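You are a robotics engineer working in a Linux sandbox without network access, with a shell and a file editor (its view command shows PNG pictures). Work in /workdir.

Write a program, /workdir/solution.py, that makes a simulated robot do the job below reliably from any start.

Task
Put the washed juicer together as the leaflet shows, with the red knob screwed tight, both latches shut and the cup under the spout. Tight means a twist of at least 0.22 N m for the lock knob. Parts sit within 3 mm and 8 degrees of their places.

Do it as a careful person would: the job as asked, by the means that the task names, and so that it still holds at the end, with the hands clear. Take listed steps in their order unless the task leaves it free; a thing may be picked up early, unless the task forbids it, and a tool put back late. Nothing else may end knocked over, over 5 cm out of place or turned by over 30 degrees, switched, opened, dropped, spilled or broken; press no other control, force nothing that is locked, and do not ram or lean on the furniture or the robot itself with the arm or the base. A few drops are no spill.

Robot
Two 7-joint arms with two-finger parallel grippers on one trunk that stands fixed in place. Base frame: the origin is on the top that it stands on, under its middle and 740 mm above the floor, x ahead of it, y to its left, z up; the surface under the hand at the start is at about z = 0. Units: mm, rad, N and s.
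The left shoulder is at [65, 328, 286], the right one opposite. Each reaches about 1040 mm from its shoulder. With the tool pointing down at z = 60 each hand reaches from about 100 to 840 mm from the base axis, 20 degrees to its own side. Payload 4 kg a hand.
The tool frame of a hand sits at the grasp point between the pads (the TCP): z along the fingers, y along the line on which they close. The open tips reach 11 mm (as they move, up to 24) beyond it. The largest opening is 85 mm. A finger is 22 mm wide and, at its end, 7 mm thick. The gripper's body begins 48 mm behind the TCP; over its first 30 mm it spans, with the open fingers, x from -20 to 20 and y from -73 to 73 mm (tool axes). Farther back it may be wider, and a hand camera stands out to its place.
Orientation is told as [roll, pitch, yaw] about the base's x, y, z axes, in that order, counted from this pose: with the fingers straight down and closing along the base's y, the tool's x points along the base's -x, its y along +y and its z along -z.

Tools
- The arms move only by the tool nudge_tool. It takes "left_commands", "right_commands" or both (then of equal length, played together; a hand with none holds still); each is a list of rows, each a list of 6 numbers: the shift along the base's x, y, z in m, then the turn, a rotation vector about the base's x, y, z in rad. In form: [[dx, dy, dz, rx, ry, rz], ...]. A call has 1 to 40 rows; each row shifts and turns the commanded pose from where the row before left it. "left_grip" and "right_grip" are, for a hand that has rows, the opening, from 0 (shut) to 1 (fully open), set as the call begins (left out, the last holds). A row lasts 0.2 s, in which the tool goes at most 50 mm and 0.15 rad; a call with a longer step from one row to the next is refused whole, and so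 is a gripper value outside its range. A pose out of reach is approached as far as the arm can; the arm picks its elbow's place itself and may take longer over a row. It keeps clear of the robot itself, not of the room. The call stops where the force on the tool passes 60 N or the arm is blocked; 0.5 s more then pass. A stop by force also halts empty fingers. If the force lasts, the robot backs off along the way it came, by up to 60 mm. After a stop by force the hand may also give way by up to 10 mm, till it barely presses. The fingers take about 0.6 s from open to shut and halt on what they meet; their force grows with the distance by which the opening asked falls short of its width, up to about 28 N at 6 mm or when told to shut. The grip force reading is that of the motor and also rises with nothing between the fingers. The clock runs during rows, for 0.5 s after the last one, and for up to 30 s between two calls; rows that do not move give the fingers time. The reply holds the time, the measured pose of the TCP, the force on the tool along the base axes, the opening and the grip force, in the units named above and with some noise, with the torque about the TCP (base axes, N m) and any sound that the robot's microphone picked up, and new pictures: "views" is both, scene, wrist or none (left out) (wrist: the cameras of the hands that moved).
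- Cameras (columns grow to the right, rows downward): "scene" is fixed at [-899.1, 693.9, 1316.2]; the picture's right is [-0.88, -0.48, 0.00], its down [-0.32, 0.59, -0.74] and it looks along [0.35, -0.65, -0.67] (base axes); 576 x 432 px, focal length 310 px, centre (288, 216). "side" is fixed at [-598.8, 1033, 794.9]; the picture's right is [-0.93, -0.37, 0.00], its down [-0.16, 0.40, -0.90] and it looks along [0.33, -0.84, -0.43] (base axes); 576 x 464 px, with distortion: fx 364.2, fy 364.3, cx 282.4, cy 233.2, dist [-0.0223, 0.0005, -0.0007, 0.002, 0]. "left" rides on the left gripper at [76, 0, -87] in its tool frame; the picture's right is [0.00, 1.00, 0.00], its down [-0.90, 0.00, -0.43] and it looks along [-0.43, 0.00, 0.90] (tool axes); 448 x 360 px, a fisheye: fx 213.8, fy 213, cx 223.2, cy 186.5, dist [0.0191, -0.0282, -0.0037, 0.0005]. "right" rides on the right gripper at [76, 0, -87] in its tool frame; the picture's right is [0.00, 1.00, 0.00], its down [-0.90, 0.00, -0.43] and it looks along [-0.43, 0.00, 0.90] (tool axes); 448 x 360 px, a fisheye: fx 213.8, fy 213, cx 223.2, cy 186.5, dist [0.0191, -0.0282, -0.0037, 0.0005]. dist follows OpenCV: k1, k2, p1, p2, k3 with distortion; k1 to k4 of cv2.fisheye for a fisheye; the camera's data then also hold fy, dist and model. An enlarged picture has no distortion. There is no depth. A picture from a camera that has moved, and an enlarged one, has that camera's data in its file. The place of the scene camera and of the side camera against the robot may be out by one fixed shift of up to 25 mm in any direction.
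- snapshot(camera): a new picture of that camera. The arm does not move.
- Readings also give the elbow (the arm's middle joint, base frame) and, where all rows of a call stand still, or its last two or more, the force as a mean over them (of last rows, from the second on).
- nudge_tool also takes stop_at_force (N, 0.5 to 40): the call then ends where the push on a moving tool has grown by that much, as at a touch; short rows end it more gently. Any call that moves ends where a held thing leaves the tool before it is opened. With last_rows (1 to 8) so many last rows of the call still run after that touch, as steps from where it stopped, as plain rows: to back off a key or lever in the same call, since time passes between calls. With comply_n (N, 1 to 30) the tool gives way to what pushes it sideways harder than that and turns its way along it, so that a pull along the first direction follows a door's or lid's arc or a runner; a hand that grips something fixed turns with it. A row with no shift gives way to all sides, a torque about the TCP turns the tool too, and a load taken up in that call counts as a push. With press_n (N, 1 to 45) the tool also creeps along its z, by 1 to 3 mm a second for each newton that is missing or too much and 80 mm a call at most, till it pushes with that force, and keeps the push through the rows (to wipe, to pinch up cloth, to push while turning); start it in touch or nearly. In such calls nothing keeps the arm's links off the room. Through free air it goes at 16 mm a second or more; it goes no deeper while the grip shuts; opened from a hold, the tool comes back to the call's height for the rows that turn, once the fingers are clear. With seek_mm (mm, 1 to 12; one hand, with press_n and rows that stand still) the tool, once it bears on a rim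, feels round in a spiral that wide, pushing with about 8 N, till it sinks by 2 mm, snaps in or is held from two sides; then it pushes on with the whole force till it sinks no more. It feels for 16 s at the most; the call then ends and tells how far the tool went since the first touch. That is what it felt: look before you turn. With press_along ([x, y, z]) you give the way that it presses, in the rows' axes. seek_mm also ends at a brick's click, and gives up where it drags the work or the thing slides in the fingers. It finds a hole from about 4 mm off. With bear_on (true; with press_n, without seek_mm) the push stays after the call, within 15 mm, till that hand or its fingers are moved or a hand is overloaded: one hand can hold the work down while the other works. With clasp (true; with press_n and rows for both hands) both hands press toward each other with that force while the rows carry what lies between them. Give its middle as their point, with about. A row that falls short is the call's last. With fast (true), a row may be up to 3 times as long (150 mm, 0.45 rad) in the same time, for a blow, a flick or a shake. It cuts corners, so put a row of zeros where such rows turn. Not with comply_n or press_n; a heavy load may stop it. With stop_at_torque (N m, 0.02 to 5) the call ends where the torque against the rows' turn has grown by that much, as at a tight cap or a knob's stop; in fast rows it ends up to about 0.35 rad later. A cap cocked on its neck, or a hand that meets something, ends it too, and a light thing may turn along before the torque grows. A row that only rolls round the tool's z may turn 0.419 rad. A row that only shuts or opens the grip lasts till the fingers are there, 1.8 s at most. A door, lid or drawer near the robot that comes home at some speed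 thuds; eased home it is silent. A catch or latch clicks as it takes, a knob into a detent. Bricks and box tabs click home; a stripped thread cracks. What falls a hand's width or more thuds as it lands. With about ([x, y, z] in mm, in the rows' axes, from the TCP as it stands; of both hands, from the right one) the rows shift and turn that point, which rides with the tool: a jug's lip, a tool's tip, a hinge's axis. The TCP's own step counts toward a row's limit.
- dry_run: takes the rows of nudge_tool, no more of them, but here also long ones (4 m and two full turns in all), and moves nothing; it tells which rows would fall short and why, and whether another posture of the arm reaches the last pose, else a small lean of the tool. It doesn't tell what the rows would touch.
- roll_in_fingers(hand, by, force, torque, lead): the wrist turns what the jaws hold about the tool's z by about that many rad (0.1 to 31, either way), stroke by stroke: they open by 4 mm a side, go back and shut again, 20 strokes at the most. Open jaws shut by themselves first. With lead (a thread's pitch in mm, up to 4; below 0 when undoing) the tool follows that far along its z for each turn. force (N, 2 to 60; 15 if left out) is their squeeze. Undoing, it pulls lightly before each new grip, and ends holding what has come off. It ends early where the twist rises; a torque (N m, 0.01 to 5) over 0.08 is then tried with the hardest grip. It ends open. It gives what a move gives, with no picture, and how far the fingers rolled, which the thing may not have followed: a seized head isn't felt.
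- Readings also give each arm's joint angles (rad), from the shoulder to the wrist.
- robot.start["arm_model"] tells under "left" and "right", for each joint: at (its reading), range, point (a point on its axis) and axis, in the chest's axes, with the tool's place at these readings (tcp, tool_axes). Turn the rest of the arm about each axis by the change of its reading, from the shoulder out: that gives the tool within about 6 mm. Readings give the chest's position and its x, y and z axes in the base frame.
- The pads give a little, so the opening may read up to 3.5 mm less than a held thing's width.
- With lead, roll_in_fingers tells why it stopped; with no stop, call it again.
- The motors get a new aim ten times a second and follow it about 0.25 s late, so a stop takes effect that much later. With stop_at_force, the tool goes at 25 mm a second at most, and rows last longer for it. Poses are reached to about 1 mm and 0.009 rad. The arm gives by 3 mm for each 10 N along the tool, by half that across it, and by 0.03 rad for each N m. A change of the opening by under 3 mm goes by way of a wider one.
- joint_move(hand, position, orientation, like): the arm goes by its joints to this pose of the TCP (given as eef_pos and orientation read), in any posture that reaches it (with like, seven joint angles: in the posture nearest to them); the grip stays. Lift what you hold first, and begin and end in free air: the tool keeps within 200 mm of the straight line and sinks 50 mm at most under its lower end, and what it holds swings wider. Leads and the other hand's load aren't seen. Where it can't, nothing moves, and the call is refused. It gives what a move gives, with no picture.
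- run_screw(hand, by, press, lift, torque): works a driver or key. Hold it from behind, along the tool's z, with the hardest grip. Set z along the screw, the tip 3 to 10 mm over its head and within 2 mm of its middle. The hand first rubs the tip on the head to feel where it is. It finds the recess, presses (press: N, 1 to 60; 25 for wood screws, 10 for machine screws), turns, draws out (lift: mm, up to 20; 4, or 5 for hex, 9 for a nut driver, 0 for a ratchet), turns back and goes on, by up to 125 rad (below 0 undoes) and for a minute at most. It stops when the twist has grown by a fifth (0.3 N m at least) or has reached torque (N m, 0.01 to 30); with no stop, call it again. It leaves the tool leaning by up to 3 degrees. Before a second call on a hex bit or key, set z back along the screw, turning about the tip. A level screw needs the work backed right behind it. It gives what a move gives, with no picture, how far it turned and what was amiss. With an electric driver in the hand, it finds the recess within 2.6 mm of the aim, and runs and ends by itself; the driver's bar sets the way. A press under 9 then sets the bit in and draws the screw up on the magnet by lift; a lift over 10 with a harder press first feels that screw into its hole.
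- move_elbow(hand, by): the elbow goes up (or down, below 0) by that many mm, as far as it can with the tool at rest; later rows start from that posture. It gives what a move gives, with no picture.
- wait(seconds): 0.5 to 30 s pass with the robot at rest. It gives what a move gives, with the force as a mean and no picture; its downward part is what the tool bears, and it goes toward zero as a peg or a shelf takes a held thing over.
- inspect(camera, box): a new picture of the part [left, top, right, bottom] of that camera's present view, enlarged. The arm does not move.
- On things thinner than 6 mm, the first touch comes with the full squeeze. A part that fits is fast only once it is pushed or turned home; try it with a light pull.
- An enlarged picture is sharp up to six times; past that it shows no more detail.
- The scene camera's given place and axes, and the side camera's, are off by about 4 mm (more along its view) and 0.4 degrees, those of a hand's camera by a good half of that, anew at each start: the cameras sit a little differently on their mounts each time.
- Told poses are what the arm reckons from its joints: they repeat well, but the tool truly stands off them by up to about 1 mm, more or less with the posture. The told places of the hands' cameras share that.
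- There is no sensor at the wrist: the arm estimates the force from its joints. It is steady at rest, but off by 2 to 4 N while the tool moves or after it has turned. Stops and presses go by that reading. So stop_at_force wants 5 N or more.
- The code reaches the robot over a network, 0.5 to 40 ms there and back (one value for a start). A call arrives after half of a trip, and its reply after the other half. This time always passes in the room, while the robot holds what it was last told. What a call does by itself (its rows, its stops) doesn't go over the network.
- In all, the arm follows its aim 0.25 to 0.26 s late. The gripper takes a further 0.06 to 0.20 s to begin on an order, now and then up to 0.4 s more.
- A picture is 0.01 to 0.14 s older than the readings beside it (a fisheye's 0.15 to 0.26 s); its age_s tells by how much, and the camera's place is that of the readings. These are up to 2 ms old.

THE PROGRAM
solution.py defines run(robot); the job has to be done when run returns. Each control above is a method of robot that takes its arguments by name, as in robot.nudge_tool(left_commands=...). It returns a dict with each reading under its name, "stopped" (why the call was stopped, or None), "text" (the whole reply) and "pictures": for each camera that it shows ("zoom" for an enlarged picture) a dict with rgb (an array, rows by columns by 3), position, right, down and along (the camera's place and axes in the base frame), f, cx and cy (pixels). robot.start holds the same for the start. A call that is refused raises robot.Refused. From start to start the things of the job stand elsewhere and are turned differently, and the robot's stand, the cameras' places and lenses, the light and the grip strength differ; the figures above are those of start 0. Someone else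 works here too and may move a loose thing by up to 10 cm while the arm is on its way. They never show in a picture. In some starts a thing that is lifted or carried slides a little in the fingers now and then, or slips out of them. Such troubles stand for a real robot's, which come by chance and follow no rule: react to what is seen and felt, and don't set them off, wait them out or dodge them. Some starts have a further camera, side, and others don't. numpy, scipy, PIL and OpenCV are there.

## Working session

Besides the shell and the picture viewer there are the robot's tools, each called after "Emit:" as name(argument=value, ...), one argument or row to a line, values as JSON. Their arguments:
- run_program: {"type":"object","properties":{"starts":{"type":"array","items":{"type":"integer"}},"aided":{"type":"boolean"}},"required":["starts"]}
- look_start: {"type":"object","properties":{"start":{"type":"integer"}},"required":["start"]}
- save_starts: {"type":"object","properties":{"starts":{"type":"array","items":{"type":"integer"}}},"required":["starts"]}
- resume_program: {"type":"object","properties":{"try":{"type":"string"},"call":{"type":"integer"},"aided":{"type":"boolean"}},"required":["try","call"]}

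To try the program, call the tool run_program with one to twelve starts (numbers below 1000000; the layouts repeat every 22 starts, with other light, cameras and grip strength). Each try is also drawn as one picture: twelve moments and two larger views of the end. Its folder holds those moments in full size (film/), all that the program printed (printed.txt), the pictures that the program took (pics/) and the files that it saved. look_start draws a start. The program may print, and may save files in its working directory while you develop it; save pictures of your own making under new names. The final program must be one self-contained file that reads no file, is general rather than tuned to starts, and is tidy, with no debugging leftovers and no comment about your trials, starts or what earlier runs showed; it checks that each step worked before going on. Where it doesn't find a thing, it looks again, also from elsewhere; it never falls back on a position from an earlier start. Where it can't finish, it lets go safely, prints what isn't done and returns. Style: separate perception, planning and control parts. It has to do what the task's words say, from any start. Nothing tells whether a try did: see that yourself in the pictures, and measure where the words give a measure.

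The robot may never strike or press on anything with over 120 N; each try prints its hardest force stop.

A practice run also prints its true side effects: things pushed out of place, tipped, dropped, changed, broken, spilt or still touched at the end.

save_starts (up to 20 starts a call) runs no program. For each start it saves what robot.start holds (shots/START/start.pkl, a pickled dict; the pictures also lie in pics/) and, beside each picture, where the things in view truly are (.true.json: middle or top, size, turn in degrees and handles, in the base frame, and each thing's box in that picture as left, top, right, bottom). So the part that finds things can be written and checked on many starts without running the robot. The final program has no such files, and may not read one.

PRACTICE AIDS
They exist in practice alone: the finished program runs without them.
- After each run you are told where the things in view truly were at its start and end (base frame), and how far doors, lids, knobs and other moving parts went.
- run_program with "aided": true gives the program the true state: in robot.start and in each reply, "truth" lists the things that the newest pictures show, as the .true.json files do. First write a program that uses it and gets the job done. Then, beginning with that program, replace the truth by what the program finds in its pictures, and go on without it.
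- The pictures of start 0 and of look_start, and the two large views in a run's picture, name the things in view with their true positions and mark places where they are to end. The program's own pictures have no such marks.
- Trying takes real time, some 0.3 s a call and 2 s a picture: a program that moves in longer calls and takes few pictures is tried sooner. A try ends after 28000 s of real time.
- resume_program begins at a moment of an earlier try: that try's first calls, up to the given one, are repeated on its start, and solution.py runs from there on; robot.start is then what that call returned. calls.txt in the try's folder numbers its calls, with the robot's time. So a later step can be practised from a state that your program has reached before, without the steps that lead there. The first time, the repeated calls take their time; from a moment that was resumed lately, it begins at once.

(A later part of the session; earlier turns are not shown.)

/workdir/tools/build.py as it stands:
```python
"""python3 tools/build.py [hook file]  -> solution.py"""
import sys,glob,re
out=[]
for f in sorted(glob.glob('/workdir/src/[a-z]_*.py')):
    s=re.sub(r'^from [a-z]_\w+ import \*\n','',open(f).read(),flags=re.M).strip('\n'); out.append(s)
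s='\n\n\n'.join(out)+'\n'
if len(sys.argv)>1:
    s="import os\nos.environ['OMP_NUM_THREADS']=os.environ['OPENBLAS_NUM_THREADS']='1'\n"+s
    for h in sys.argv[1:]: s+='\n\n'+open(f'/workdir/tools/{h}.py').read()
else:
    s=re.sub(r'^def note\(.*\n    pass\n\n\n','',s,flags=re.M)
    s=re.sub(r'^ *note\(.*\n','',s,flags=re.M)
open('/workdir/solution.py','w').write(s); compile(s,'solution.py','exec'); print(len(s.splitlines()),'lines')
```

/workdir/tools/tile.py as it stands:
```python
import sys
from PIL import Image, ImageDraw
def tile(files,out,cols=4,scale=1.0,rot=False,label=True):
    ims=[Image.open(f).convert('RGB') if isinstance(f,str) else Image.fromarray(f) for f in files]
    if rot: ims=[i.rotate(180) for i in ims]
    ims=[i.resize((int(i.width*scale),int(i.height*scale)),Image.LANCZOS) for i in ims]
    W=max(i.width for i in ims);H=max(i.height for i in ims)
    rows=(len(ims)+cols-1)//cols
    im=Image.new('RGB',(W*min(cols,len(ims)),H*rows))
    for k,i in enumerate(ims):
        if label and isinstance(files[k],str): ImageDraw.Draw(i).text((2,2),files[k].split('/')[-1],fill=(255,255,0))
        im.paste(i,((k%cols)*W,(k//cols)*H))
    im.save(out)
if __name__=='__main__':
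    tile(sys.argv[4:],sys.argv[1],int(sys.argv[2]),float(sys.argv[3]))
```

```bash
cd /workdir && cat src/d_vision.py src/e_search.py
```

```text
from c_models import *

# ======================================================================================
# Perception, part 1: pictures, and fitting a shape's edges to them
# ======================================================================================

FAINT_EDGE = 0.07


def camera_pose(picture):
    axes = np.column_stack([picture["right"], picture["down"], picture["along"]])
    u, _, vt = np.linalg.svd(axes)
    return frame(picture["position"], u @ vt)


class View:
    """An enlarged picture, which has no distortion, with the place of its camera."""

    def __init__(self, picture, mount=None, blockers=None):
        self.rgb = np.asarray(picture["rgb"])
        self.f, self.centre = float(picture["f"]), np.array([picture["cx"], picture["cy"]], float)
        self.told = camera_pose(picture)
        self.mount = np.eye(4) if mount is None else mount
        self.blockers = np.zeros((0, 3, 3)) if blockers is None else blockers
        self.size = np.array(self.rgb.shape[1::-1])

    @property
    @functools.lru_cache(maxsize=6)
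    def tone(self):
        return cv2.GaussianBlur(np.sqrt(self.rgb.astype(np.float32) + 8), (0, 0), 0.7)

    @property
    def pose(self):
        return self.told @ self.mount

    @property
    def eye(self):
        return self.pose[:3, 3]

    def local(self, points):
        return apply(inverse(self.pose), points)

    def pixels(self, local):
        return self.f * local[..., :2] / np.maximum(local[..., 2:], 1e-3) + self.centre

    def project(self, points):
        return self.pixels(self.local(points))

    def inside(self, pixels, margin=3):
        return ((pixels > margin) & (pixels < self.size - 1 - margin)).all(-1)

    def scale(self, point):
        """Millimetres to a pixel at that point."""
        return max(self.local(point)[2], 20.0) / self.f

    def hidden(self, points, triangles, slack=0.8):
        """Which points lie behind any of the triangles or behind the hand."""
        faces = self.local(np.concatenate([triangles, self.blockers]))
        faces = faces[(faces[..., 2] > 1).all(1)]
        local = self.local(points)
        out = np.zeros(len(points), bool)
        if not len(faces) or not len(points):
            return out
        corner, spot = self.pixels(faces), self.pixels(local)
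        side = np.roll(corner, -1, 1) - corner
        area = side[:, 0, 0] * side[:, 1, 1] - side[:, 0, 1] * side[:, 1, 0]
        low, high = corner.min(1), corner.max(1)
        keep = (area < -1e-6) & (low < spot.max(0)).all(1) & (high > spot.min(0)).all(1)
        corner, side, area, low, high, faces = (a[keep] for a in (corner, side, area, low, high, faces))
        x, y = spot[:, :1], spot[:, 1:]
        p, t = np.nonzero((x >= low[:, 0]) & (x <= high[:, 0]) & (y >= low[:, 1]) & (y <= high[:, 1]))
        offset = spot[p, None] - corner[t]
        share = (side[t, :, 0] * offset[..., 1] - side[t, :, 1] * offset[..., 0]) / area[t, None]
        depth = 1 / np.maximum((share / faces[t][:, [2, 0, 1], 2]).sum(1), 1e-9)
        out[p[(share >= 0).all(1) & (depth < local[p, 2] - slack)]] = True
        return out

    def covered(self, triangles):
        """1 for each pixel that any of the triangles covers, else 0."""
        faces = self.local(triangles)
        corners = self.pixels(faces[(faces[..., 2] > 5).all(1)])
        corners = corners[(corners.max(1) > 0).all(1) & (corners.min(1) < self.size).all(1)]
        mask = np.zeros(self.size[::-1], np.uint8)
        for corner in np.round(corners).astype(np.int32):
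            cv2.fillConvexPoly(mask, corner, 1)
        return mask

    def tint(self, triangles):
        """How much redder than green, and how much greener than blue, the triangles look; None if unseen."""
        depth = cv2.distanceTransform(self.covered(triangles), cv2.DIST_L2, 3) * (1 - self.covered(self.blockers))
        if not depth.any():
            return None
        colour = np.median(self.rgb[depth > min(2, 0.6 * depth.max())], axis=0)
        return -np.diff(colour) / (colour.sum() + 10)

    @functools.lru_cache(maxsize=14)
    def field(self, blur):
        """Edge direction as a doubled angle, with a length of 1 on a clear edge and 0 on a plain face."""
        if blur:
            return cv2.GaussianBlur(self.field(0), (0, 0), blur) * math.sqrt(1 + blur * blur / 2.5)
        gx, gy = (cv2.Sobel(self.tone, cv2.CV_32F, *order, scale=1 / 8) for order in ((1, 0), (0, 1)))
        xx, yy, xy = (gx * gx).mean(2), (gy * gy).mean(2), (gx * gy).mean(2)
        return np.dstack([xx - yy, 2 * xy]) / (xx + yy + FAINT_EDGE ** 2)[..., None]


def lookup(image, pixels):
    """The image at fractional pixels, zero outside it."""
    flat = np.ascontiguousarray(pixels.reshape(-1, 2), np.float32)
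    flat = np.concatenate([flat, np.zeros((-len(flat) % 1024 or 1024, 2), np.float32)]).reshape(-1, 1024, 2)
    values = cv2.remap(image, flat, None, cv2.INTER_LINEAR)
    return values.reshape(-1, *image.shape[2:])[:pixels.size // 2].reshape(pixels.shape[:-1] + image.shape[2:])


class Trace:
    """Points on those edges of a shape that one view should show, in the shape's own frame."""

    def __init__(self, view, shape, pose, others=None, step=4.0, most=700):
        self.view = view
        index = shape.outline(apply(inverse(pose), view.eye))
        local = view.local(apply(pose, shape.edges[index]))
        ahead = (local[..., 2] > 5).all(1)
        index, ends = index[ahead], view.pixels(local[ahead])
        length = np.linalg.norm(ends[:, 1] - ends[:, 0], axis=1)
        total = np.r_[0, np.cumsum(length)]
        at = np.arange(0.5, total[-1], step)
        which = np.searchsorted(total, at) - 1
        edge, share = index[which], (at - total[which]) / length[which]
        along = shape.edges[edge, 1] - shape.edges[edge, 0]
        points = shape.edges[edge, 0] + share[:, None] * along
        keep = np.flatnonzero(view.inside(view.project(apply(pose, points))))
        keep = keep[::len(keep) // (2 * most) + 1]
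        self.framed = len(keep)
        solid = shape.solid(pose)
        keep = keep[~view.hidden(apply(pose, points[keep]), solid if others is None else np.concatenate([solid, others]))]
        self.edge, self.share = edge[keep], share[keep]
        self.points, self.along = points[keep], unit(along[keep])

    def __len__(self):
        return len(self.points)

    def drawn(self, poses):
        """Camera coordinates, pixels and edge normals of the points, for one pose or many."""
        relative = inverse(self.view.pose) @ poses
        turned = np.swapaxes(relative[..., :3, :3], -1, -2)
        local, along = self.points @ turned + relative[..., None, :3, 3], self.along @ turned
        tangent = unit(along[..., :2] * local[..., 2:] - local[..., :2] * along[..., 2:])
        return local, self.view.pixels(local), tangent[..., ::-1] * (1, -1)

    def response(self, poses, blur=0):
        """How well the picture bears out each point: 1 on an edge that runs its way."""
        _, pixels, normal = self.drawn(poses)
        field = lookup(self.view.field(blur), pixels)
        x, y = normal[..., 0], normal[..., 1]
        return field[..., 0] * (x * x - y * y) + field[..., 1] * 2 * x * y

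    def measure(self, pose, reach):
        """For each point: how far off the picture's edge lies along its normal, and how plain it is."""
        local, pixels, normal = self.drawn(pose)
        count = int(math.ceil(reach)) + 2
        steps = np.arange(-count, count + 1)
        sideways = np.array([-1.5, 0, 1.5])[:, None, None] * (normal[:, ::-1] * (1, -1))[:, None, None]
        line = pixels[:, None, None] + steps[:, None] * normal[:, None, None] + sideways
        profile = lookup(self.view.tone, np.clip(line, 0, self.view.size - 1)).mean(1)
        slope = np.sqrt(((profile[:, 2:] - profile[:, :-2]) ** 2).mean(2)) / 2
        before, here, after = slope[:, :-2], slope[:, 1:-1], slope[:, 2:]
        where = steps[2:-2] + 0.5 * (before - after) / np.minimum(before - 2 * here + after, -1e-6)
        plain = here ** 2 / (here ** 2 + 0.06 ** 2)
        merit = ((here >= before) & (here > after)) * plain * here ** 0.3 * np.exp(-1.2 * np.minimum((where / reach) ** 2, 9))
        best = (np.arange(len(self)), merit.argmax(1))
        found = merit[best] > 1e-3
        return local, normal, np.where(found, where[best], 0), plain[best] * found

    def support(self, pose, within=1.3):
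        """For each point, 0 to 1: whether an edge of its direction lies right there."""
        _, _, offset, plain = self.measure(pose, 2.0)
        return (np.abs(offset) < within) * np.clip(self.response(pose) * 2, 0, 1) * (plain > 0.15)


def twist(vector):
    return frame(vector[:3], rot(vector[3:]))


def fit(views, shape, pose, loose, others=None, reaches=(5, 3, 2, 1.5), about=None, mount_loose=None, step=4.0):
    """Moves `pose` till the shape's edges lie on those of the views.

    `loose` tells how far the pose may be out, as three shifts and three turns in the frame `about`.
    With `mount_loose` the camera's seat on the hand, which the views share, is corrected as well.
    """
    about = pose if about is None else about
    held = inverse(about) @ pose
    spread = np.maximum(np.r_[loose, np.zeros(6) if mount_loose is None else mount_loose], 1e-6)
    state, mount = np.zeros(12), views[0].mount.copy()
    for reach in reaches:
        traces = [t for t in (Trace(v, shape, pose, others, step) for v in views) if len(t)]
        if not traces:
            break
        for _ in range(2):
            rows, offsets, weights = [], [], []
            base = about @ twist(state[:6])
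            for trace in traces:
                local, normal, offset, plain = trace.measure(pose, reach)
                depth = local[:, 2:]
                pull = trace.view.f / depth * np.hstack([normal, -(normal * local[:, :2] / depth).sum(1, keepdims=True)])
                own = pull @ (inverse(trace.view.pose) @ base)[:3, :3]
                rows.append(np.hstack([own, np.cross(apply(held, trace.points), own), -pull, -np.cross(local, pull)]))
                offsets.append(offset)
                weights.append(plain)
            rows, offsets, weights = np.vstack(rows) * spread, np.concatenate(offsets), np.concatenate(weights)
            change = np.zeros(12)
            for width in (reach, reach * 0.6, reach * 0.4):
                weight = weights / (1 + ((offsets - rows @ change) / width) ** 2) ** 2 * 0.5
                change = np.linalg.solve((rows.T * weight) @ rows + np.eye(12), (rows.T * weight) @ offsets - state / spread)
            state += change * spread
            pose = about @ twist(state[:6]) @ held
            if mount_loose is not None:
                views[0].mount[:] = mount @ twist(state[6:])
    return pose


def agreement(views, shape, pose, others=None):
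    """The share of the shape's visible edges that the views bear out, and how many points tell so."""
    traces = [t for t in (Trace(v, shape, pose, others) for v in views) if len(t)]
    votes = np.concatenate([t.support(pose) for t in traces] + [np.zeros(0)])
    return (float(votes.mean()) if len(votes) else 0.0), len(votes)
from d_vision import *

# ======================================================================================
# Perception, part 2: finding a shape near where it is expected
# ======================================================================================


def grid(counts):
    return np.stack(np.meshgrid(*(np.arange(-n, n + 1) for n in counts), indexing="ij"), -1).astype(float)


def likely_poses(views, shape, pose, span, swing, others, about, keep=3):
    """The poses that suit the views best, within `span` mm and `swing` rad in the x-y plane of `about`."""
    traces = [t for t in (Trace(v, shape, pose, others, 5.0, 90) for v in views) if len(t)]
    if not traces:
        return []
    held = inverse(about) @ pose
    lever = max(np.linalg.norm(apply(held, t.points)[:, :2], axis=1).mean() for t in traces)
    pixel = min(t.view.scale(apply(pose, t.points.mean(0))) for t in traces)

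    def poses(moves):
        out = np.tile(np.eye(4), (len(moves), 1, 1))
        out[:, :3, :3], out[:, :2, 3] = axis_turns(2, moves[:, 2] / lever), moves[:, :2]
        return about @ out @ held

    def merit(moves, step):
        chunks = np.array_split(moves, len(moves) // 400 + 1)
        return np.concatenate([sum(t.response(poses(chunk), round(0.45 * step / pixel, 1)).sum(-1) for t in traces)
                               for chunk in chunks])

    step = max(span / 7, swing * lever / 10, 3 * pixel)
    moves = grid([math.ceil(span / step)] * 2 + [math.ceil(swing * lever / step)]) * step
    merits = merit(moves.reshape(-1, 3), step).reshape(moves.shape[:-1])
    peaks = merits == ndimage.maximum_filter(merits, 3)
    best = moves[peaks][np.argsort(-merits[peaks])[:keep]]
    while step > 3 * pixel:
        step /= 2
        around = grid((2, 2, 2 if swing else 0)).reshape(-1, 3) * step
        best = [move + around[merit(move + around, step).argmax()] for move in best]
    return list(poses(np.array(best)))


Finding = collections.namedtuple("Finding", "pose score points")
ON_TABLE = (5, 5, 0.7, 0.004, 0.004, 0.1)
IN_FINGERS = (2.5, 2.5, 0.6, 0.02, 0.03, 0.08)
TWISTED = (2.0, 1.0, 1.5, 0.03, 0.04, 0.06)


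def locate(views, shape, pose, span, swing, loose, others=None, about=None):
    """The best fit of the shape around `pose`; see `likely_poses` and `fit`."""
    about = pose if about is None else about
    best = Finding(pose, 0.0, 0)
    for start in likely_poses(views, shape, pose, span, swing, others, about):
        if best.score < 0.7 and (not best.points or gap(start, best.pose)[0] > 1.0):
            found = fit(views, shape, start, loose, others, about=start @ inverse(pose) @ about)
            best = max(best, Finding(found, *agreement(views, shape, found, others)), key=lambda finding: finding.score)
    return best


# ======================================================================================
# Perception, part 3: finding things anywhere on the table
# ======================================================================================

CELL = 2.5
LEVEL = 8.0


def level_edges(view, known):
    """The view's edges as they would run on a level plane, times their weight, and that weight."""
    field = view.field(0)
    angle = np.arctan2(field[..., 1], field[..., 0]) / 2
    u, v = ((np.indices(view.size[::-1])[::-1] - view.centre[:, None, None]) / view.f).astype(np.float32)
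    axes = view.pose[:3, :3].astype(np.float32)
    across = np.dstack([np.cos(angle), np.sin(angle), -u * np.cos(angle) - v * np.sin(angle)]) @ axes[:2].T
    doubled = 2 * np.arctan2(across[..., 1], across[..., 0])
    steepness = -(axes[2, 0] * u + axes[2, 1] * v + axes[2, 2]) / np.sqrt(1 + u * u + v * v)
    weight = np.clip(steepness - 0.3, 0, 1) ** 2 * (1 - cv2.dilate(view.covered(np.concatenate([known, view.blockers])), None, iterations=3))
    blur = CELL * view.f / view.eye[2]
    strength = np.hypot(field[..., 0], field[..., 1]) * weight * math.sqrt(1 + blur * blur / 2.5)
    return cv2.GaussianBlur(np.dstack([strength * np.cos(doubled), strength * np.sin(doubled), weight]), (0, 0), blur)


@functools.lru_cache(maxsize=20)
def top_edges(shape):
    """Points on the edges that show from above, and the way that each runs."""
    corners = shape.triangles.reshape(-1, 3)
    reach = np.abs(corners[:, :2]).max() * 1.4
    above = View(dict(rgb=np.zeros((200, 200, 3), np.uint8), f=100 * 1500 / reach, cx=100, cy=100,
                      position=(0, 0, 1500), right=(1, 0, 0), down=(0, -1, 0), along=(0, 0, -1)))
    trace = Trace(above, shape, np.eye(4), step=0.5, most=5000)
    keep = np.flatnonzero(np.abs(trace.along[:, 2]) < 0.85)
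    keep = keep[np.linspace(0, len(keep) - 1, 110).astype(int)]
    return trace.points[keep], np.arctan2(trace.along[keep, 1], trace.along[keep, 0])


class Overview:
    """The edges of many views, laid on level planes over a patch of the table, with known things left out."""

    def __init__(self, views, low, high, known):
        self.views, self.low = views, np.array(low, float)
        self.count = np.ceil((np.array(high) - low) / CELL).astype(int)
        self.layers = [(view, level_edges(view, known)) for view in views]
        self._levels = {}

    def level(self, number):
        """The two halves of the edge field on one level, each indexed by x and y."""
        if number not in self._levels:
            plane = np.array([[0, CELL, self.low[0]], [CELL, 0, self.low[1]], [0, 0, number * LEVEL], [0, 0, 1]])
            total = np.zeros((*self.count, 3), np.float32)
            for view, layer in self.layers:
                lens = np.array([[view.f, 0, view.centre[0]], [0, view.f, view.centre[1]], [0, 0, 1]])
                total += cv2.warpPerspective(layer, lens @ inverse(view.pose)[:3] @ plane, tuple(self.count[::-1]),
                                             flags=cv2.INTER_LINEAR | cv2.WARP_INVERSE_MAP)
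            self._levels[number] = np.moveaxis(total[..., :2] / (total[..., 2:] + 0.05), -1, 0).astype(np.float16, order="C")
        return self._levels[number].astype(np.float32)

    def candidates(self, shape, period, most, yaws=None):
        """The upright poses at which the shape's edges are borne out best."""
        points, headings = top_edges(shape)
        lever = np.linalg.norm(points[:, :2], axis=1).mean()
        stride = 2 if lever > 55 else 1
        if yaws is None:
            yaws = np.linspace(0, period, math.ceil(period * lever / (1.6 * CELL * stride)) or 1, endpoint=False)
        pad = int(np.linalg.norm(points[:, :2], axis=1).max() / CELL / stride) + 2
        numbers = np.round(points[:, 2] / LEVEL).astype(int)
        numbers = np.where(numbers > 18, numbers // 4 * 4 + 1, numbers)
        fields = {n: [np.pad(cv2.blur(plane, (stride * 2 - 1,) * 2)[::stride, ::stride], pad) for plane in self.level(n)]
                  for n in set(numbers)}
        rows, columns = -(-self.count // stride)
        best, best_yaw = np.full((rows, columns), -np.inf, np.float32), np.zeros((rows, columns), np.float32)
        for yaw in yaws:
            total = np.zeros_like(best)
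            cells = np.round(apply(turn(z=yaw), points)[:, :2] / CELL / stride).astype(int) + pad
            for (i, j), number, heading in zip(cells, numbers, 2 * (headings + yaw)):
                for plane, share in zip(fields[number], (-math.cos(heading), -math.sin(heading))):
                    cv2.scaleAdd(plane[i:i + rows, j:j + columns], share, total, total)
            best_yaw[total > best] = yaw
            best = np.maximum(best, total)
        peaks = np.argwhere(best == ndimage.maximum_filter(best, int(lever / CELL / stride) + 3))
        peaks = peaks[np.argsort(-best[tuple(peaks.T)])[:most]]
        return [upright(*(self.low + peak * CELL * stride), 0, best_yaw[tuple(peak)]) for peak in peaks]

    def clutter(self, known):
        """Points on low things that no known footprint accounts for."""
        busy = (cv2.blur((np.hypot(*self.level(1)) > 0.75).astype(np.float32), (5, 5)) > 0.35).astype(np.uint8)
        explained = np.zeros_like(busy)
        for outline in known:
            cv2.fillConvexPoly(explained, ((outline - self.low) / CELL).astype(np.int32)[..., ::-1].copy(), 1)
        busy[cv2.dilate(explained, None, iterations=9) > 0] = 0
        spots = self.low + 2 * CELL * np.argwhere(busy[::2, ::2])
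        return np.concatenate([ring(spots, z) for z in (4, 14, 24)])


SURE, LIKELY, DOUBTFUL = 0.7, 0.52, 0.4


def locate_resting(view, part, pose, span, others):
    """The best fit of a part that may have slid and turned on the table; a wrong colour lowers its score."""
    turns = bool(part.period) or math.sin(tilt_of(pose)) > 0.3
    swing = min(span * 1.3 / part.radius, 0.3) if turns else 0
    found = locate([view], part.shape, pose, span, swing, np.multiply(ON_TABLE, (1, 1, 1, 1, 1, turns)), others, shift(*pose[:3, 3]))
    tint = None if part.tint is None else view.tint(part.badge.solid(found.pose))
    unlike = 0.0 if tint is None else 1 - math.exp(-(np.linalg.norm(tint - part.tint) / 0.17) ** 2)
    return found._replace(score=found.score * (1 - 0.45 * unlike))


def recognise(views, part, start, others):
    """Fits the part around `start` in each view by itself, as cameras may disagree, and pools what they tell."""
    middle = apply(start, part.middle)
    findings = [locate_resting(view, part, start, 9, others) for view in views
                if view.inside(view.project(middle), -0.3 * part.radius / view.scale(middle))]
    weights, points = [f.score ** 3 * f.points for f in findings], sum(f.points for f in findings)
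    if not sum(weights):
        return Finding(start, 0.0, points)
    x, y, change, score = np.average([(*f.pose[:2, 3], yaw_of(f.pose @ inverse(start)), f.score) for f in findings], 0, weights)
    return Finding(frame((x, y, start[2, 3]), rot(UP * change) @ start[:3, :3]), score * points / (points + 6), points)


def footprint(shape, pose):
    return cv2.convexHull(apply(pose, shape.triangles.reshape(-1, 3))[:, :2].astype(np.float32))


def search(overview, part, things, yaws=None):
    """The likeliest place of the part among the things already known, or None."""
    solids = np.concatenate([shape.solid(pose) for shape, pose in things])
    taken = [footprint(shape, pose) for shape, pose in things if shape not in (LATCH, MOTOR.shape, MAST)]
    best, tries = Finding(None, LIKELY, 0), 6 if part.radius > 70 else 16
    for start in overview.candidates(part.shape, part.period, 40, yaws):
        middle = apply(start, part.middle)
        if tries and best.score < SURE and all(cv2.pointPolygonTest(outline, middle[:2].tolist(), True) < -10 for outline in taken):
            near = np.linalg.norm(solids[:, 0, :2] - middle[:2], axis=1) < part.radius + 330
            best = max(best, recognise(overview.views, part, start, solids[near]), key=lambda finding: finding.score)
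            tries -= 1
    return None if best.pose is None else best


def locate_held(view, part, pose, tool):
    """The best fit of a part in the fingers, where it may have slid, swung or twisted."""
    pads = tool @ turn(x=math.pi / 2)
    best = locate([view], part.shape, pose, 5, 0.1, IN_FINGERS, about=pads)
    for span, swing, about, loose in ((3, 0.14, tool, TWISTED), (16, 0.55, pads, IN_FINGERS)):
        if best.score < SURE:
            start = best.pose if best.score > DOUBTFUL else pose
            again = locate([view], part.shape, start, span, swing, loose, about=about)
            best = again if again.score > best.score + 0.03 else best
    return best


def locate_seated(views, part, seat, others):
    """The best fit of a part at its seat, or short of it on the way in."""
    loose = (*part.play, 0.03, 0.03, 0.04 if part.period else 0)
    way_out = np.eye(3)[part.play.argmax()] * (-1 if part is DRAWER else 1)
    best = Finding(seat, 0.0, 0)
    for short in (0, 4, 8, 13, 19):
        if best.score < SURE + 0.08:
            pose = fit(views, part.shape, seat @ shift(*short * way_out), loose, others, (7, 4, 2.5, 1.5))
            found = Finding(pose, *agreement(views, part.shape, pose, others))
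            best = found if found.score > best.score + 0.04 else best
    return best
```

```bash
cd /workdir && python3 tools/build.py hooks x1 && cat tools/fits.py tools/sv.py tools/p3.py && ls runs | tail -30 && df -h /workdir | tail -1
```

```text
2205 lines
import sys,glob; sys.path.insert(0,'/workdir/tools')
from tile import tile
# fits.py cols scale RUN:n,n RUN:n ...
F=[]
for a in sys.argv[3:]:
    r,ns=a.split(':'); d=glob.glob(f'/workdir/runs/{r}')[0]
    for n in ns.split(','):
        k=''.join(c for c in n if c.isdigit()); F+=sorted(glob.glob(f'{d}/fits/{int(k):03d}{n[len(k):] or "?"}.png'))
tile(F,'/workdir/view/a.png',int(sys.argv[1]),float(sys.argv[2]))
from common import *
import pickle,time,glob,sys
from tile import tile
cv2.setNumThreads(1); np.set_printoptions(precision=2,suppress=True,linewidth=200)
def unpack(d):
    return View(dict(rgb=cv2.imdecode(d['png'],1),f=d['f'],cx=d['cx'],cy=d['cy'],position=d['told'][:3,3],right=d['told'][:3,0],down=d['told'][:3,1],along=d['told'][:3,2]),d['mount'],d['blockers'])
def load(s):
    D=pickle.load(open(sorted(glob.glob(f'/workdir/runs/*_start{s}/survey.pkl'))[-1],'rb')); st=tr.start(s%22)
    return [unpack(d) for d in D['views']],{h:Arm(st,h) for h in HANDS},{**tr.things(s%22),**D['truth']}
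if __name__=='__main__':
    V,_,T=load(int(sys.argv[1])); print([round(v.f) for v in V])
    tile([(v.rgb*(1-0.4*v.covered(v.blockers)[...,None])).astype(np.uint8) for v in V[0::2]+V[1::2]],'/workdir/view/a.png',7,0.62)
from common import *
import time
for s in eval(sys.argv[1]):
    sc=scene_of(s); M=sc.pose(MOTOR); out=[]; t0=time.time()
    for p in PARTS:
        for k in range(3):
            b=plan_step(sc,p)
            if b is None: out.append(p.name.upper()+'--'); sc.put(p,sc.seats(p)[0]); break
            pk,pl,home=b; g=p.grasps[pk.grasp]; h=pk.hand
            a=shift(*pk.lift)@sc.pose(p)@g.tool; z=shift(*pl.lead[0])@pl.target@g.tool
            rest=sc.rest_pose(h); w0=sc.route(h,rest,sc.reach(h,rest)[1][0],a,pk.opening)
            sc.take(p); w1=sc.route(h,a,sc.reach(h,a)[1][0],z,g.width,apply(inverse(g.tool),p.shape.skin(8.)))
            sc.put(p,pl.target)
            if not home or k or w0 is None or w1 is None or p is DRAWER: out.append(f"{p.name.split()[-1][:4]} {h[0]}{round(math.degrees(math.acos(-g.tool[2,2])))}"+('' if home else '>'+str(np.round(pl.target[:2,3]).astype(int)))+(' NOWAY0' if w0 is None else '')+(' NOWAY1' if w1 is None else '')+(f' run{np.linalg.norm(pl.lead[-1]):.0f}' if p is DRAWER and home else ''))
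            if home: break
        if p is COVER:
            for sd in(1,-1): sc.things[f'latch {sd}']=(LATCH,M@latch_pose(sd,0))
    print(s,'; '.join(out),'|',round(time.time()-t0),flush=True)
009_start5
009_start6
009_start7
009_start8
009_start9
010_start9
011_start14
011_start19
012_start22
012_start23
012_start24
012_start25
012_start26
012_start27
012_start28
012_start29
012_start30
012_start31
012_start32
013_start33
013_start34
013_start35
013_start36
013_start37
013_start38
013_start39
013_start40
013_start41
013_start42
013_start43
/dev/vda        252G  2.7G   79G   4% /
```

Emit:
run_program(
  starts=[0,14,19,21],
  aided=true,
)

```text
start 0: the program ran to its end; ended at 1096 s after 855 calls; force stops 0; side effects: none; picture: runs/014_start0/film.png
truly, at the start (base frame, mm): juicer motor unit middle [361.0, -184.0, 72.0], turned -89.0 degrees; pulp drawer middle [42.0, -518.0, 39.0], turned 139.0 degrees; juice bowl middle [404.0, -469.0, 23.0], turned -166.0 degrees; seal collar middle [138.0, 223.0, 8.0], turned -45.0 degrees; drive coupling middle [207.0, -19.0, 8.0], turned 67.0 degrees; mesh basket middle [594.0, -23.0, 19.0], turned 125.0 degrees; juicer cover middle [479.0, 240.0, 40.0], turned -73.0 degrees; feed dish middle [334.0, 30.0, 15.0], turned -94.0 degrees; food pusher middle [274.0, 183.0, 43.0], turned -34.0 degrees; spout tip middle [122.0, 119.0, 13.0], turned -122.0 degrees; tasting cup middle [174.0, -304.0, 40.0], turned -82.0 degrees; lock knob middle [509.0, -174.0, 11.0], turned -86.0 degrees; left lid latch middle [328.0, -40.0, 106.0], turned to 30.0 degrees (shut 0.0, open 30.0); right lid latch middle [331.0, -273.0, 106.0], turned to 30.0 degrees (shut 0.0, open 30.0); crank middle [250.0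, 394.0, 13.0], turned -90.0 degrees; cane trough middle [395.0, 450.0, 12.0], turned -90.0 degrees
truly, at the end (base frame, mm): juicer motor unit middle [365.0, -180.0, 72.0], turned -86.0 degrees; pulp drawer middle [275.0, -158.0, 49.0], turned -86.0 degrees; juice bowl middle [360.0, -170.0, 118.0], turned -86.0 degrees; seal collar middle [400.0, -150.0, 106.0], turned -72.0 degrees; drive coupling middle [399.0, -150.0, 122.0], turned 94.0 degrees; mesh basket middle [399.0, -149.0, 137.0], turned 94.0 degrees; juicer cover middle [479.0, 240.0, 40.0], turned -73.0 degrees; feed dish middle [334.0, 30.0, 15.0], turned -94.0 degrees; food pusher middle [274.0, 183.0, 43.0], turned -34.0 degrees; spout tip middle [405.0, -250.0, 114.0], turned -87.0 degrees; tasting cup middle [407.0, -256.0, 48.0], turned -33.0 degrees; lock knob middle [482.0, 47.0, 11.0], turned -95.0 degrees; thumb nut middle [195.0, 653.0, 8.0], turned -90.0 degrees; thumb nut middle [195.0, 597.0, 8.0], turned -90.0 degrees; bridge bar middle [195.0, 743.0, 8.0], turned 0.0 degrees; thumb nut middle [195.0, 541.0, 8.0], turned -90.0 degrees
truly, parts that move: left lid latch turns from 0 (shut) to 30 (open) degrees: 30 at the start, 30 to 30 on the way, 30 at the end; right lid latch turns from 0 (shut) to 30 (open) degrees: 30 at the start, 30 to 30 on the way, 30 at the end
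Trying again: the spout tip is not where it was.
Trying again: the spout tip is not where it was.
Trying again: the fingers missed the coupling.
Trying again: the right hand finds no way.
Trying again: the right hand finds no way.
Trying again: the lock knob does not go in.
Trying again: the lock knob does not go in.
Trying again: the lock knob does not go in.
Trying again: the lock knob does not go in.
Trying again: the lock knob does not go in.
Trying again: the lock knob does not go in.
Giving up, too many tries failed. Not done: fit the lock knob; fit the cover; shut the latch by the spout; shut the latch opposite the spout; fit the feed dish; fit the pusher.
clock 1096 real 2243 cpu 157 mem 289

start 14: the program ran to its end; ended at 226 s after 140 calls; force stops 0; side effects: none; picture: runs/014_start14/film.png
truly, at the start (base frame, mm): juicer motor unit middle [379.0, -217.0, 72.0], turned -89.0 degrees; pulp drawer middle [83.0, -533.0, 39.0], turned 57.0 degrees; juice bowl middle [350.0, -475.0, 23.0], turned -87.0 degrees; seal collar middle [122.0, 121.0, 8.0], turned -79.0 degrees; drive coupling middle [90.0, -56.0, 8.0], turned 88.0 degrees; mesh basket middle [584.0, -4.0, 19.0], turned -108.0 degrees; juicer cover middle [401.0, 207.0, 40.0], turned -73.0 degrees; feed dish middle [359.0, 4.0, 15.0], turned -94.0 degrees; food pusher middle [217.0, 286.0, 43.0], turned 88.0 degrees; spout tip middle [248.0, 71.0, 13.0], turned 1.0 degrees; tasting cup middle [195.0, -140.0, 40.0], turned -83.0 degrees; lock knob middle [212.0, -347.0, 11.0], turned -69.0 degrees; left lid latch middle [345.0, -74.0, 106.0], turned to 30.0 degrees (shut 0.0, open 30.0); right lid latch middle [349.0, -307.0, 106.0], turned to 30.0 degrees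 (shut 0.0, open 30.0); juicer leaflet middle [647.0, -328.0, 133.0], turned -90.0 degrees
truly, at the end (base frame, mm): juicer motor unit middle [379.0, -217.0, 72.0], turned -89.0 degrees; pulp drawer middle [83.0, -533.0, 39.0], turned 57.0 degrees; juice bowl middle [350.0, -475.0, 23.0], turned -87.0 degrees; seal collar middle [122.0, 121.0, 8.0], turned -79.0 degrees; drive coupling middle [90.0, -56.0, 8.0], turned 88.0 degrees; mesh basket middle [584.0, -4.0, 19.0], turned -108.0 degrees; juicer cover middle [401.0, 207.0, 40.0], turned -73.0 degrees; feed dish middle [359.0, 4.0, 15.0], turned -94.0 degrees; food pusher middle [217.0, 286.0, 43.0], turned 88.0 degrees; spout tip middle [248.0, 71.0, 13.0], turned 1.0 degrees; tasting cup middle [195.0, -140.0, 40.0], turned -83.0 degrees; lock knob middle [212.0, -347.0, 11.0], turned -69.0 degrees; thumb nut middle [195.0, 653.0, 8.0], turned -90.0 degrees; thumb nut middle [195.0, 597.0, 8.0], turned -90.0 degrees; bridge bar middle [195.0, 743.0, 8.0], turned 0.0 degrees; thumb nut middle [195.0, 541.0, 8.0], turned -90.0 degrees
truly, parts that move: left lid latch turns from 0 (shut) to 30 (open) degrees: 30 at the start, 30 to 30 on the way, 30 at the end; right lid latch turns from 0 (shut) to 30 (open) degrees: 30 at the start, 30 to 30 on the way, 30 at the end
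Trying again: there is no way to handle the pulp drawer.
Trying again: there is no way to handle the pulp drawer.
Trying again: there is no way to handle the pulp drawer.
Trying again: there is no way to handle the pulp drawer.
Trying again: there is no way to handle the pulp drawer.
Trying again: there is no way to handle the pulp drawer.
Trying again: there is no way to handle the pulp drawer.
Trying again: there is no way to handle the pulp drawer.
Giving up, too many tries failed. Not done: fit the pulp drawer; fit the cup; fit the bowl; fit the spout tip; fit the seal collar; fit the coupling; fit the basket; fit the lock knob; fit the cover; shut the latch by the spout; shut the latch opposite the spout; fit the feed dish; fit the pusher.
clock 226 real 397 cpu 121 mem 285

start 19: the program ran to its end; ended at 1045 s after 804 calls; force stops 0; side effects: none; picture: runs/014_start19/film.png
truly, at the start (base frame, mm): juicer motor unit middle [340.0, -330.0, 72.0], turned -96.0 degrees; pulp drawer middle [167.0, -619.0, 39.0], turned 137.0 degrees; juice bowl middle [371.0, -591.0, 23.0], turned -96.0 degrees; seal collar middle [78.0, -111.0, 8.0], turned 128.0 degrees; drive coupling middle [123.0, -215.0, 8.0], turned 1.0 degrees; mesh basket middle [581.0, -138.0, 19.0], turned 164.0 degrees; juicer cover middle [449.0, 126.0, 40.0], turned -83.0 degrees; feed dish middle [341.0, -106.0, 15.0], turned -132.0 degrees; food pusher middle [164.0, 22.0, 43.0], turned -66.0 degrees; spout tip middle [67.0, 115.0, 13.0], turned 144.0 degrees; tasting cup middle [128.0, -453.0, 40.0], turned 1.0 degrees; lock knob middle [515.0, -421.0, 11.0], turned -122.0 degrees; right lid latch middle [300.0, -415.0, 106.0], turned to 30.0 degrees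 (shut 0.0, open 30.0); left lid latch middle [322.0, -183.0, 106.0], turned to 30.0 degrees (shut 0.0, open 30.0); juicer leaflet middle [647.0, -450.0, 133.0], turned -90.0 degrees
truly, at the end (base frame, mm): juicer motor unit middle [340.0, -329.0, 72.0], turned -95.0 degrees; pulp drawer middle [254.0, -296.0, 49.0], turned -95.0 degrees; juice bowl middle [337.0, -319.0, 118.0], turned -95.0 degrees; seal collar middle [378.0, -305.0, 106.0], turned -102.0 degrees; drive coupling middle [378.0, -305.0, 122.0], turned 85.0 degrees; mesh basket middle [378.0, -305.0, 137.0], turned 145.0 degrees; juicer cover middle [449.0, 126.0, 40.0], turned -83.0 degrees; feed dish middle [341.0, -106.0, 15.0], turned -132.0 degrees; food pusher middle [164.0, 22.0, 43.0], turned -66.0 degrees; spout tip middle [370.0, -405.0, 114.0], turned -95.0 degrees; tasting cup middle [369.0, -413.0, 48.0], turned -6.0 degrees; lock knob middle [495.0, -59.0, 11.0], turned 151.0 degrees; bridge bar middle [195.0, 643.0, 8.0], turned 0.0 degrees; thumb nut middle [195.0, 553.0, 8.0], turned -90.0 degrees; right lid latch middle [300.0, -415.0, 106.0], turned to 30.0 degrees (shut 0.0, open 30.0); bridge bar middle [195.0, 765.0, 8.0], turned 0.0 degrees
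truly, parts that move: right lid latch turns from 0 (shut) to 30 (open) degrees: 30 at the start, 30 to 30 on the way, 30 at the end; left lid latch turns from 0 (shut) to 30 (open) degrees: 30 at the start, 30 to 30 on the way, 30 at the end
Trying again: the lock knob does not go in.
Trying again: the lock knob does not go in.
Trying again: the lock knob does not go in.
Trying again: the lock knob does not go in.
Trying again: the lock knob does not go in.
Trying again: the lock knob does not go in.
Trying again: the lock knob does not go in.
Trying again: the lock knob does not go in.
Giving up, too many tries failed. Not done: fit the lock knob; fit the cover; shut the latch by the spout; shut the latch opposite the spout; fit the feed dish; fit the pusher.
clock 1045 real 2325 cpu 173 mem 285

start 21: the program ran to its end; ended at 381 s after 270 calls; force stops 0; side effects: none; picture: runs/014_start21/film.png
truly, at the start (base frame, mm): juicer motor unit middle [395.0, -686.0, 72.0], turned -98.0 degrees; pulp drawer middle [129.0, -1021.0, 39.0], turned -160.0 degrees; juice bowl middle [422.0, -965.0, 23.0], turned -90.0 degrees; seal collar middle [193.0, -389.0, 8.0], turned 69.0 degrees; drive coupling middle [210.0, -558.0, 8.0], turned 83.0 degrees; mesh basket middle [391.0, -466.0, 19.0], turned -7.0 degrees; juicer cover middle [399.0, -289.0, 40.0], turned -79.0 degrees; feed dish middle [167.0, -702.0, 15.0], turned 44.0 degrees; food pusher middle [84.0, -514.0, 43.0], turned 85.0 degrees; spout tip middle [177.0, -321.0, 13.0], turned -16.0 degrees; tasting cup middle [233.0, -887.0, 40.0], turned -147.0 degrees; lock knob middle [154.0, -820.0, 11.0], turned -149.0 degrees; left lid latch middle [383.0, -539.0, 106.0],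 turned to 30.0 degrees (shut 0.0, open 30.0); cane mill leaflet middle [647.0, 100.0, 133.0], turned -90.0 degrees; cane trough middle [500.0, -50.0, 12.0], turned -90.0 degrees; cane trough middle [395.0, -50.0, 12.0], turned -90.0 degrees
truly, at the end (base frame, mm): juicer motor unit middle [395.0, -686.0, 72.0], turned -98.0 degrees; pulp drawer middle [129.0, -1021.0, 39.0], turned -160.0 degrees; juice bowl middle [422.0, -965.0, 23.0], turned -90.0 degrees; seal collar middle [193.0, -389.0, 8.0], turned 69.0 degrees; drive coupling middle [210.0, -558.0, 8.0], turned 83.0 degrees; mesh basket middle [391.0, -466.0, 19.0], turned -7.0 degrees; juicer cover middle [399.0, -289.0, 40.0], turned -79.0 degrees; feed dish middle [167.0, -702.0, 15.0], turned 44.0 degrees; food pusher middle [84.0, -514.0, 43.0], turned 85.0 degrees; spout tip middle [177.0, -321.0, 13.0], turned -16.0 degrees; tasting cup middle [233.0, -887.0, 40.0], turned -147.0 degrees; lock knob middle [154.0, -820.0, 11.0], turned -149.0 degrees; right lid latch middle [352.0, -770.0, 106.0], turned to 30.0 degrees (shut 0.0, open 30.0); white bearing block middle [202.0, 675.0, 26.0], turned -90.0 degrees; black bearing block middle [202.0, 620.0, 18.0], turned -90.0 degrees; left lid latch middle [383.0, -539.0, 106.0], turned to 30.0 degrees (shut 0.0, open 30.0)
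truly, parts that move: left lid latch turns from 0 (shut) to 30 (open) degrees: 30 at the start, 30 to 30 on the way, 30 at the end; right lid latch turns from 0 (shut) to 30 (open) degrees: 30 at the start, 30 to 30 on the way, 30 at the end
Trying again: there is no way to handle the pulp drawer.
Giving up, not found: cup. Not done: fit the pulp drawer; fit the cup; fit the bowl; fit the spout tip; fit the seal collar; fit the coupling; fit the basket; fit the lock knob; fit the cover; shut the latch by the spout; shut the latch opposite the spout; fit the feed dish; fit the pusher.
clock 381 real 594 cpu 127 mem 305
```

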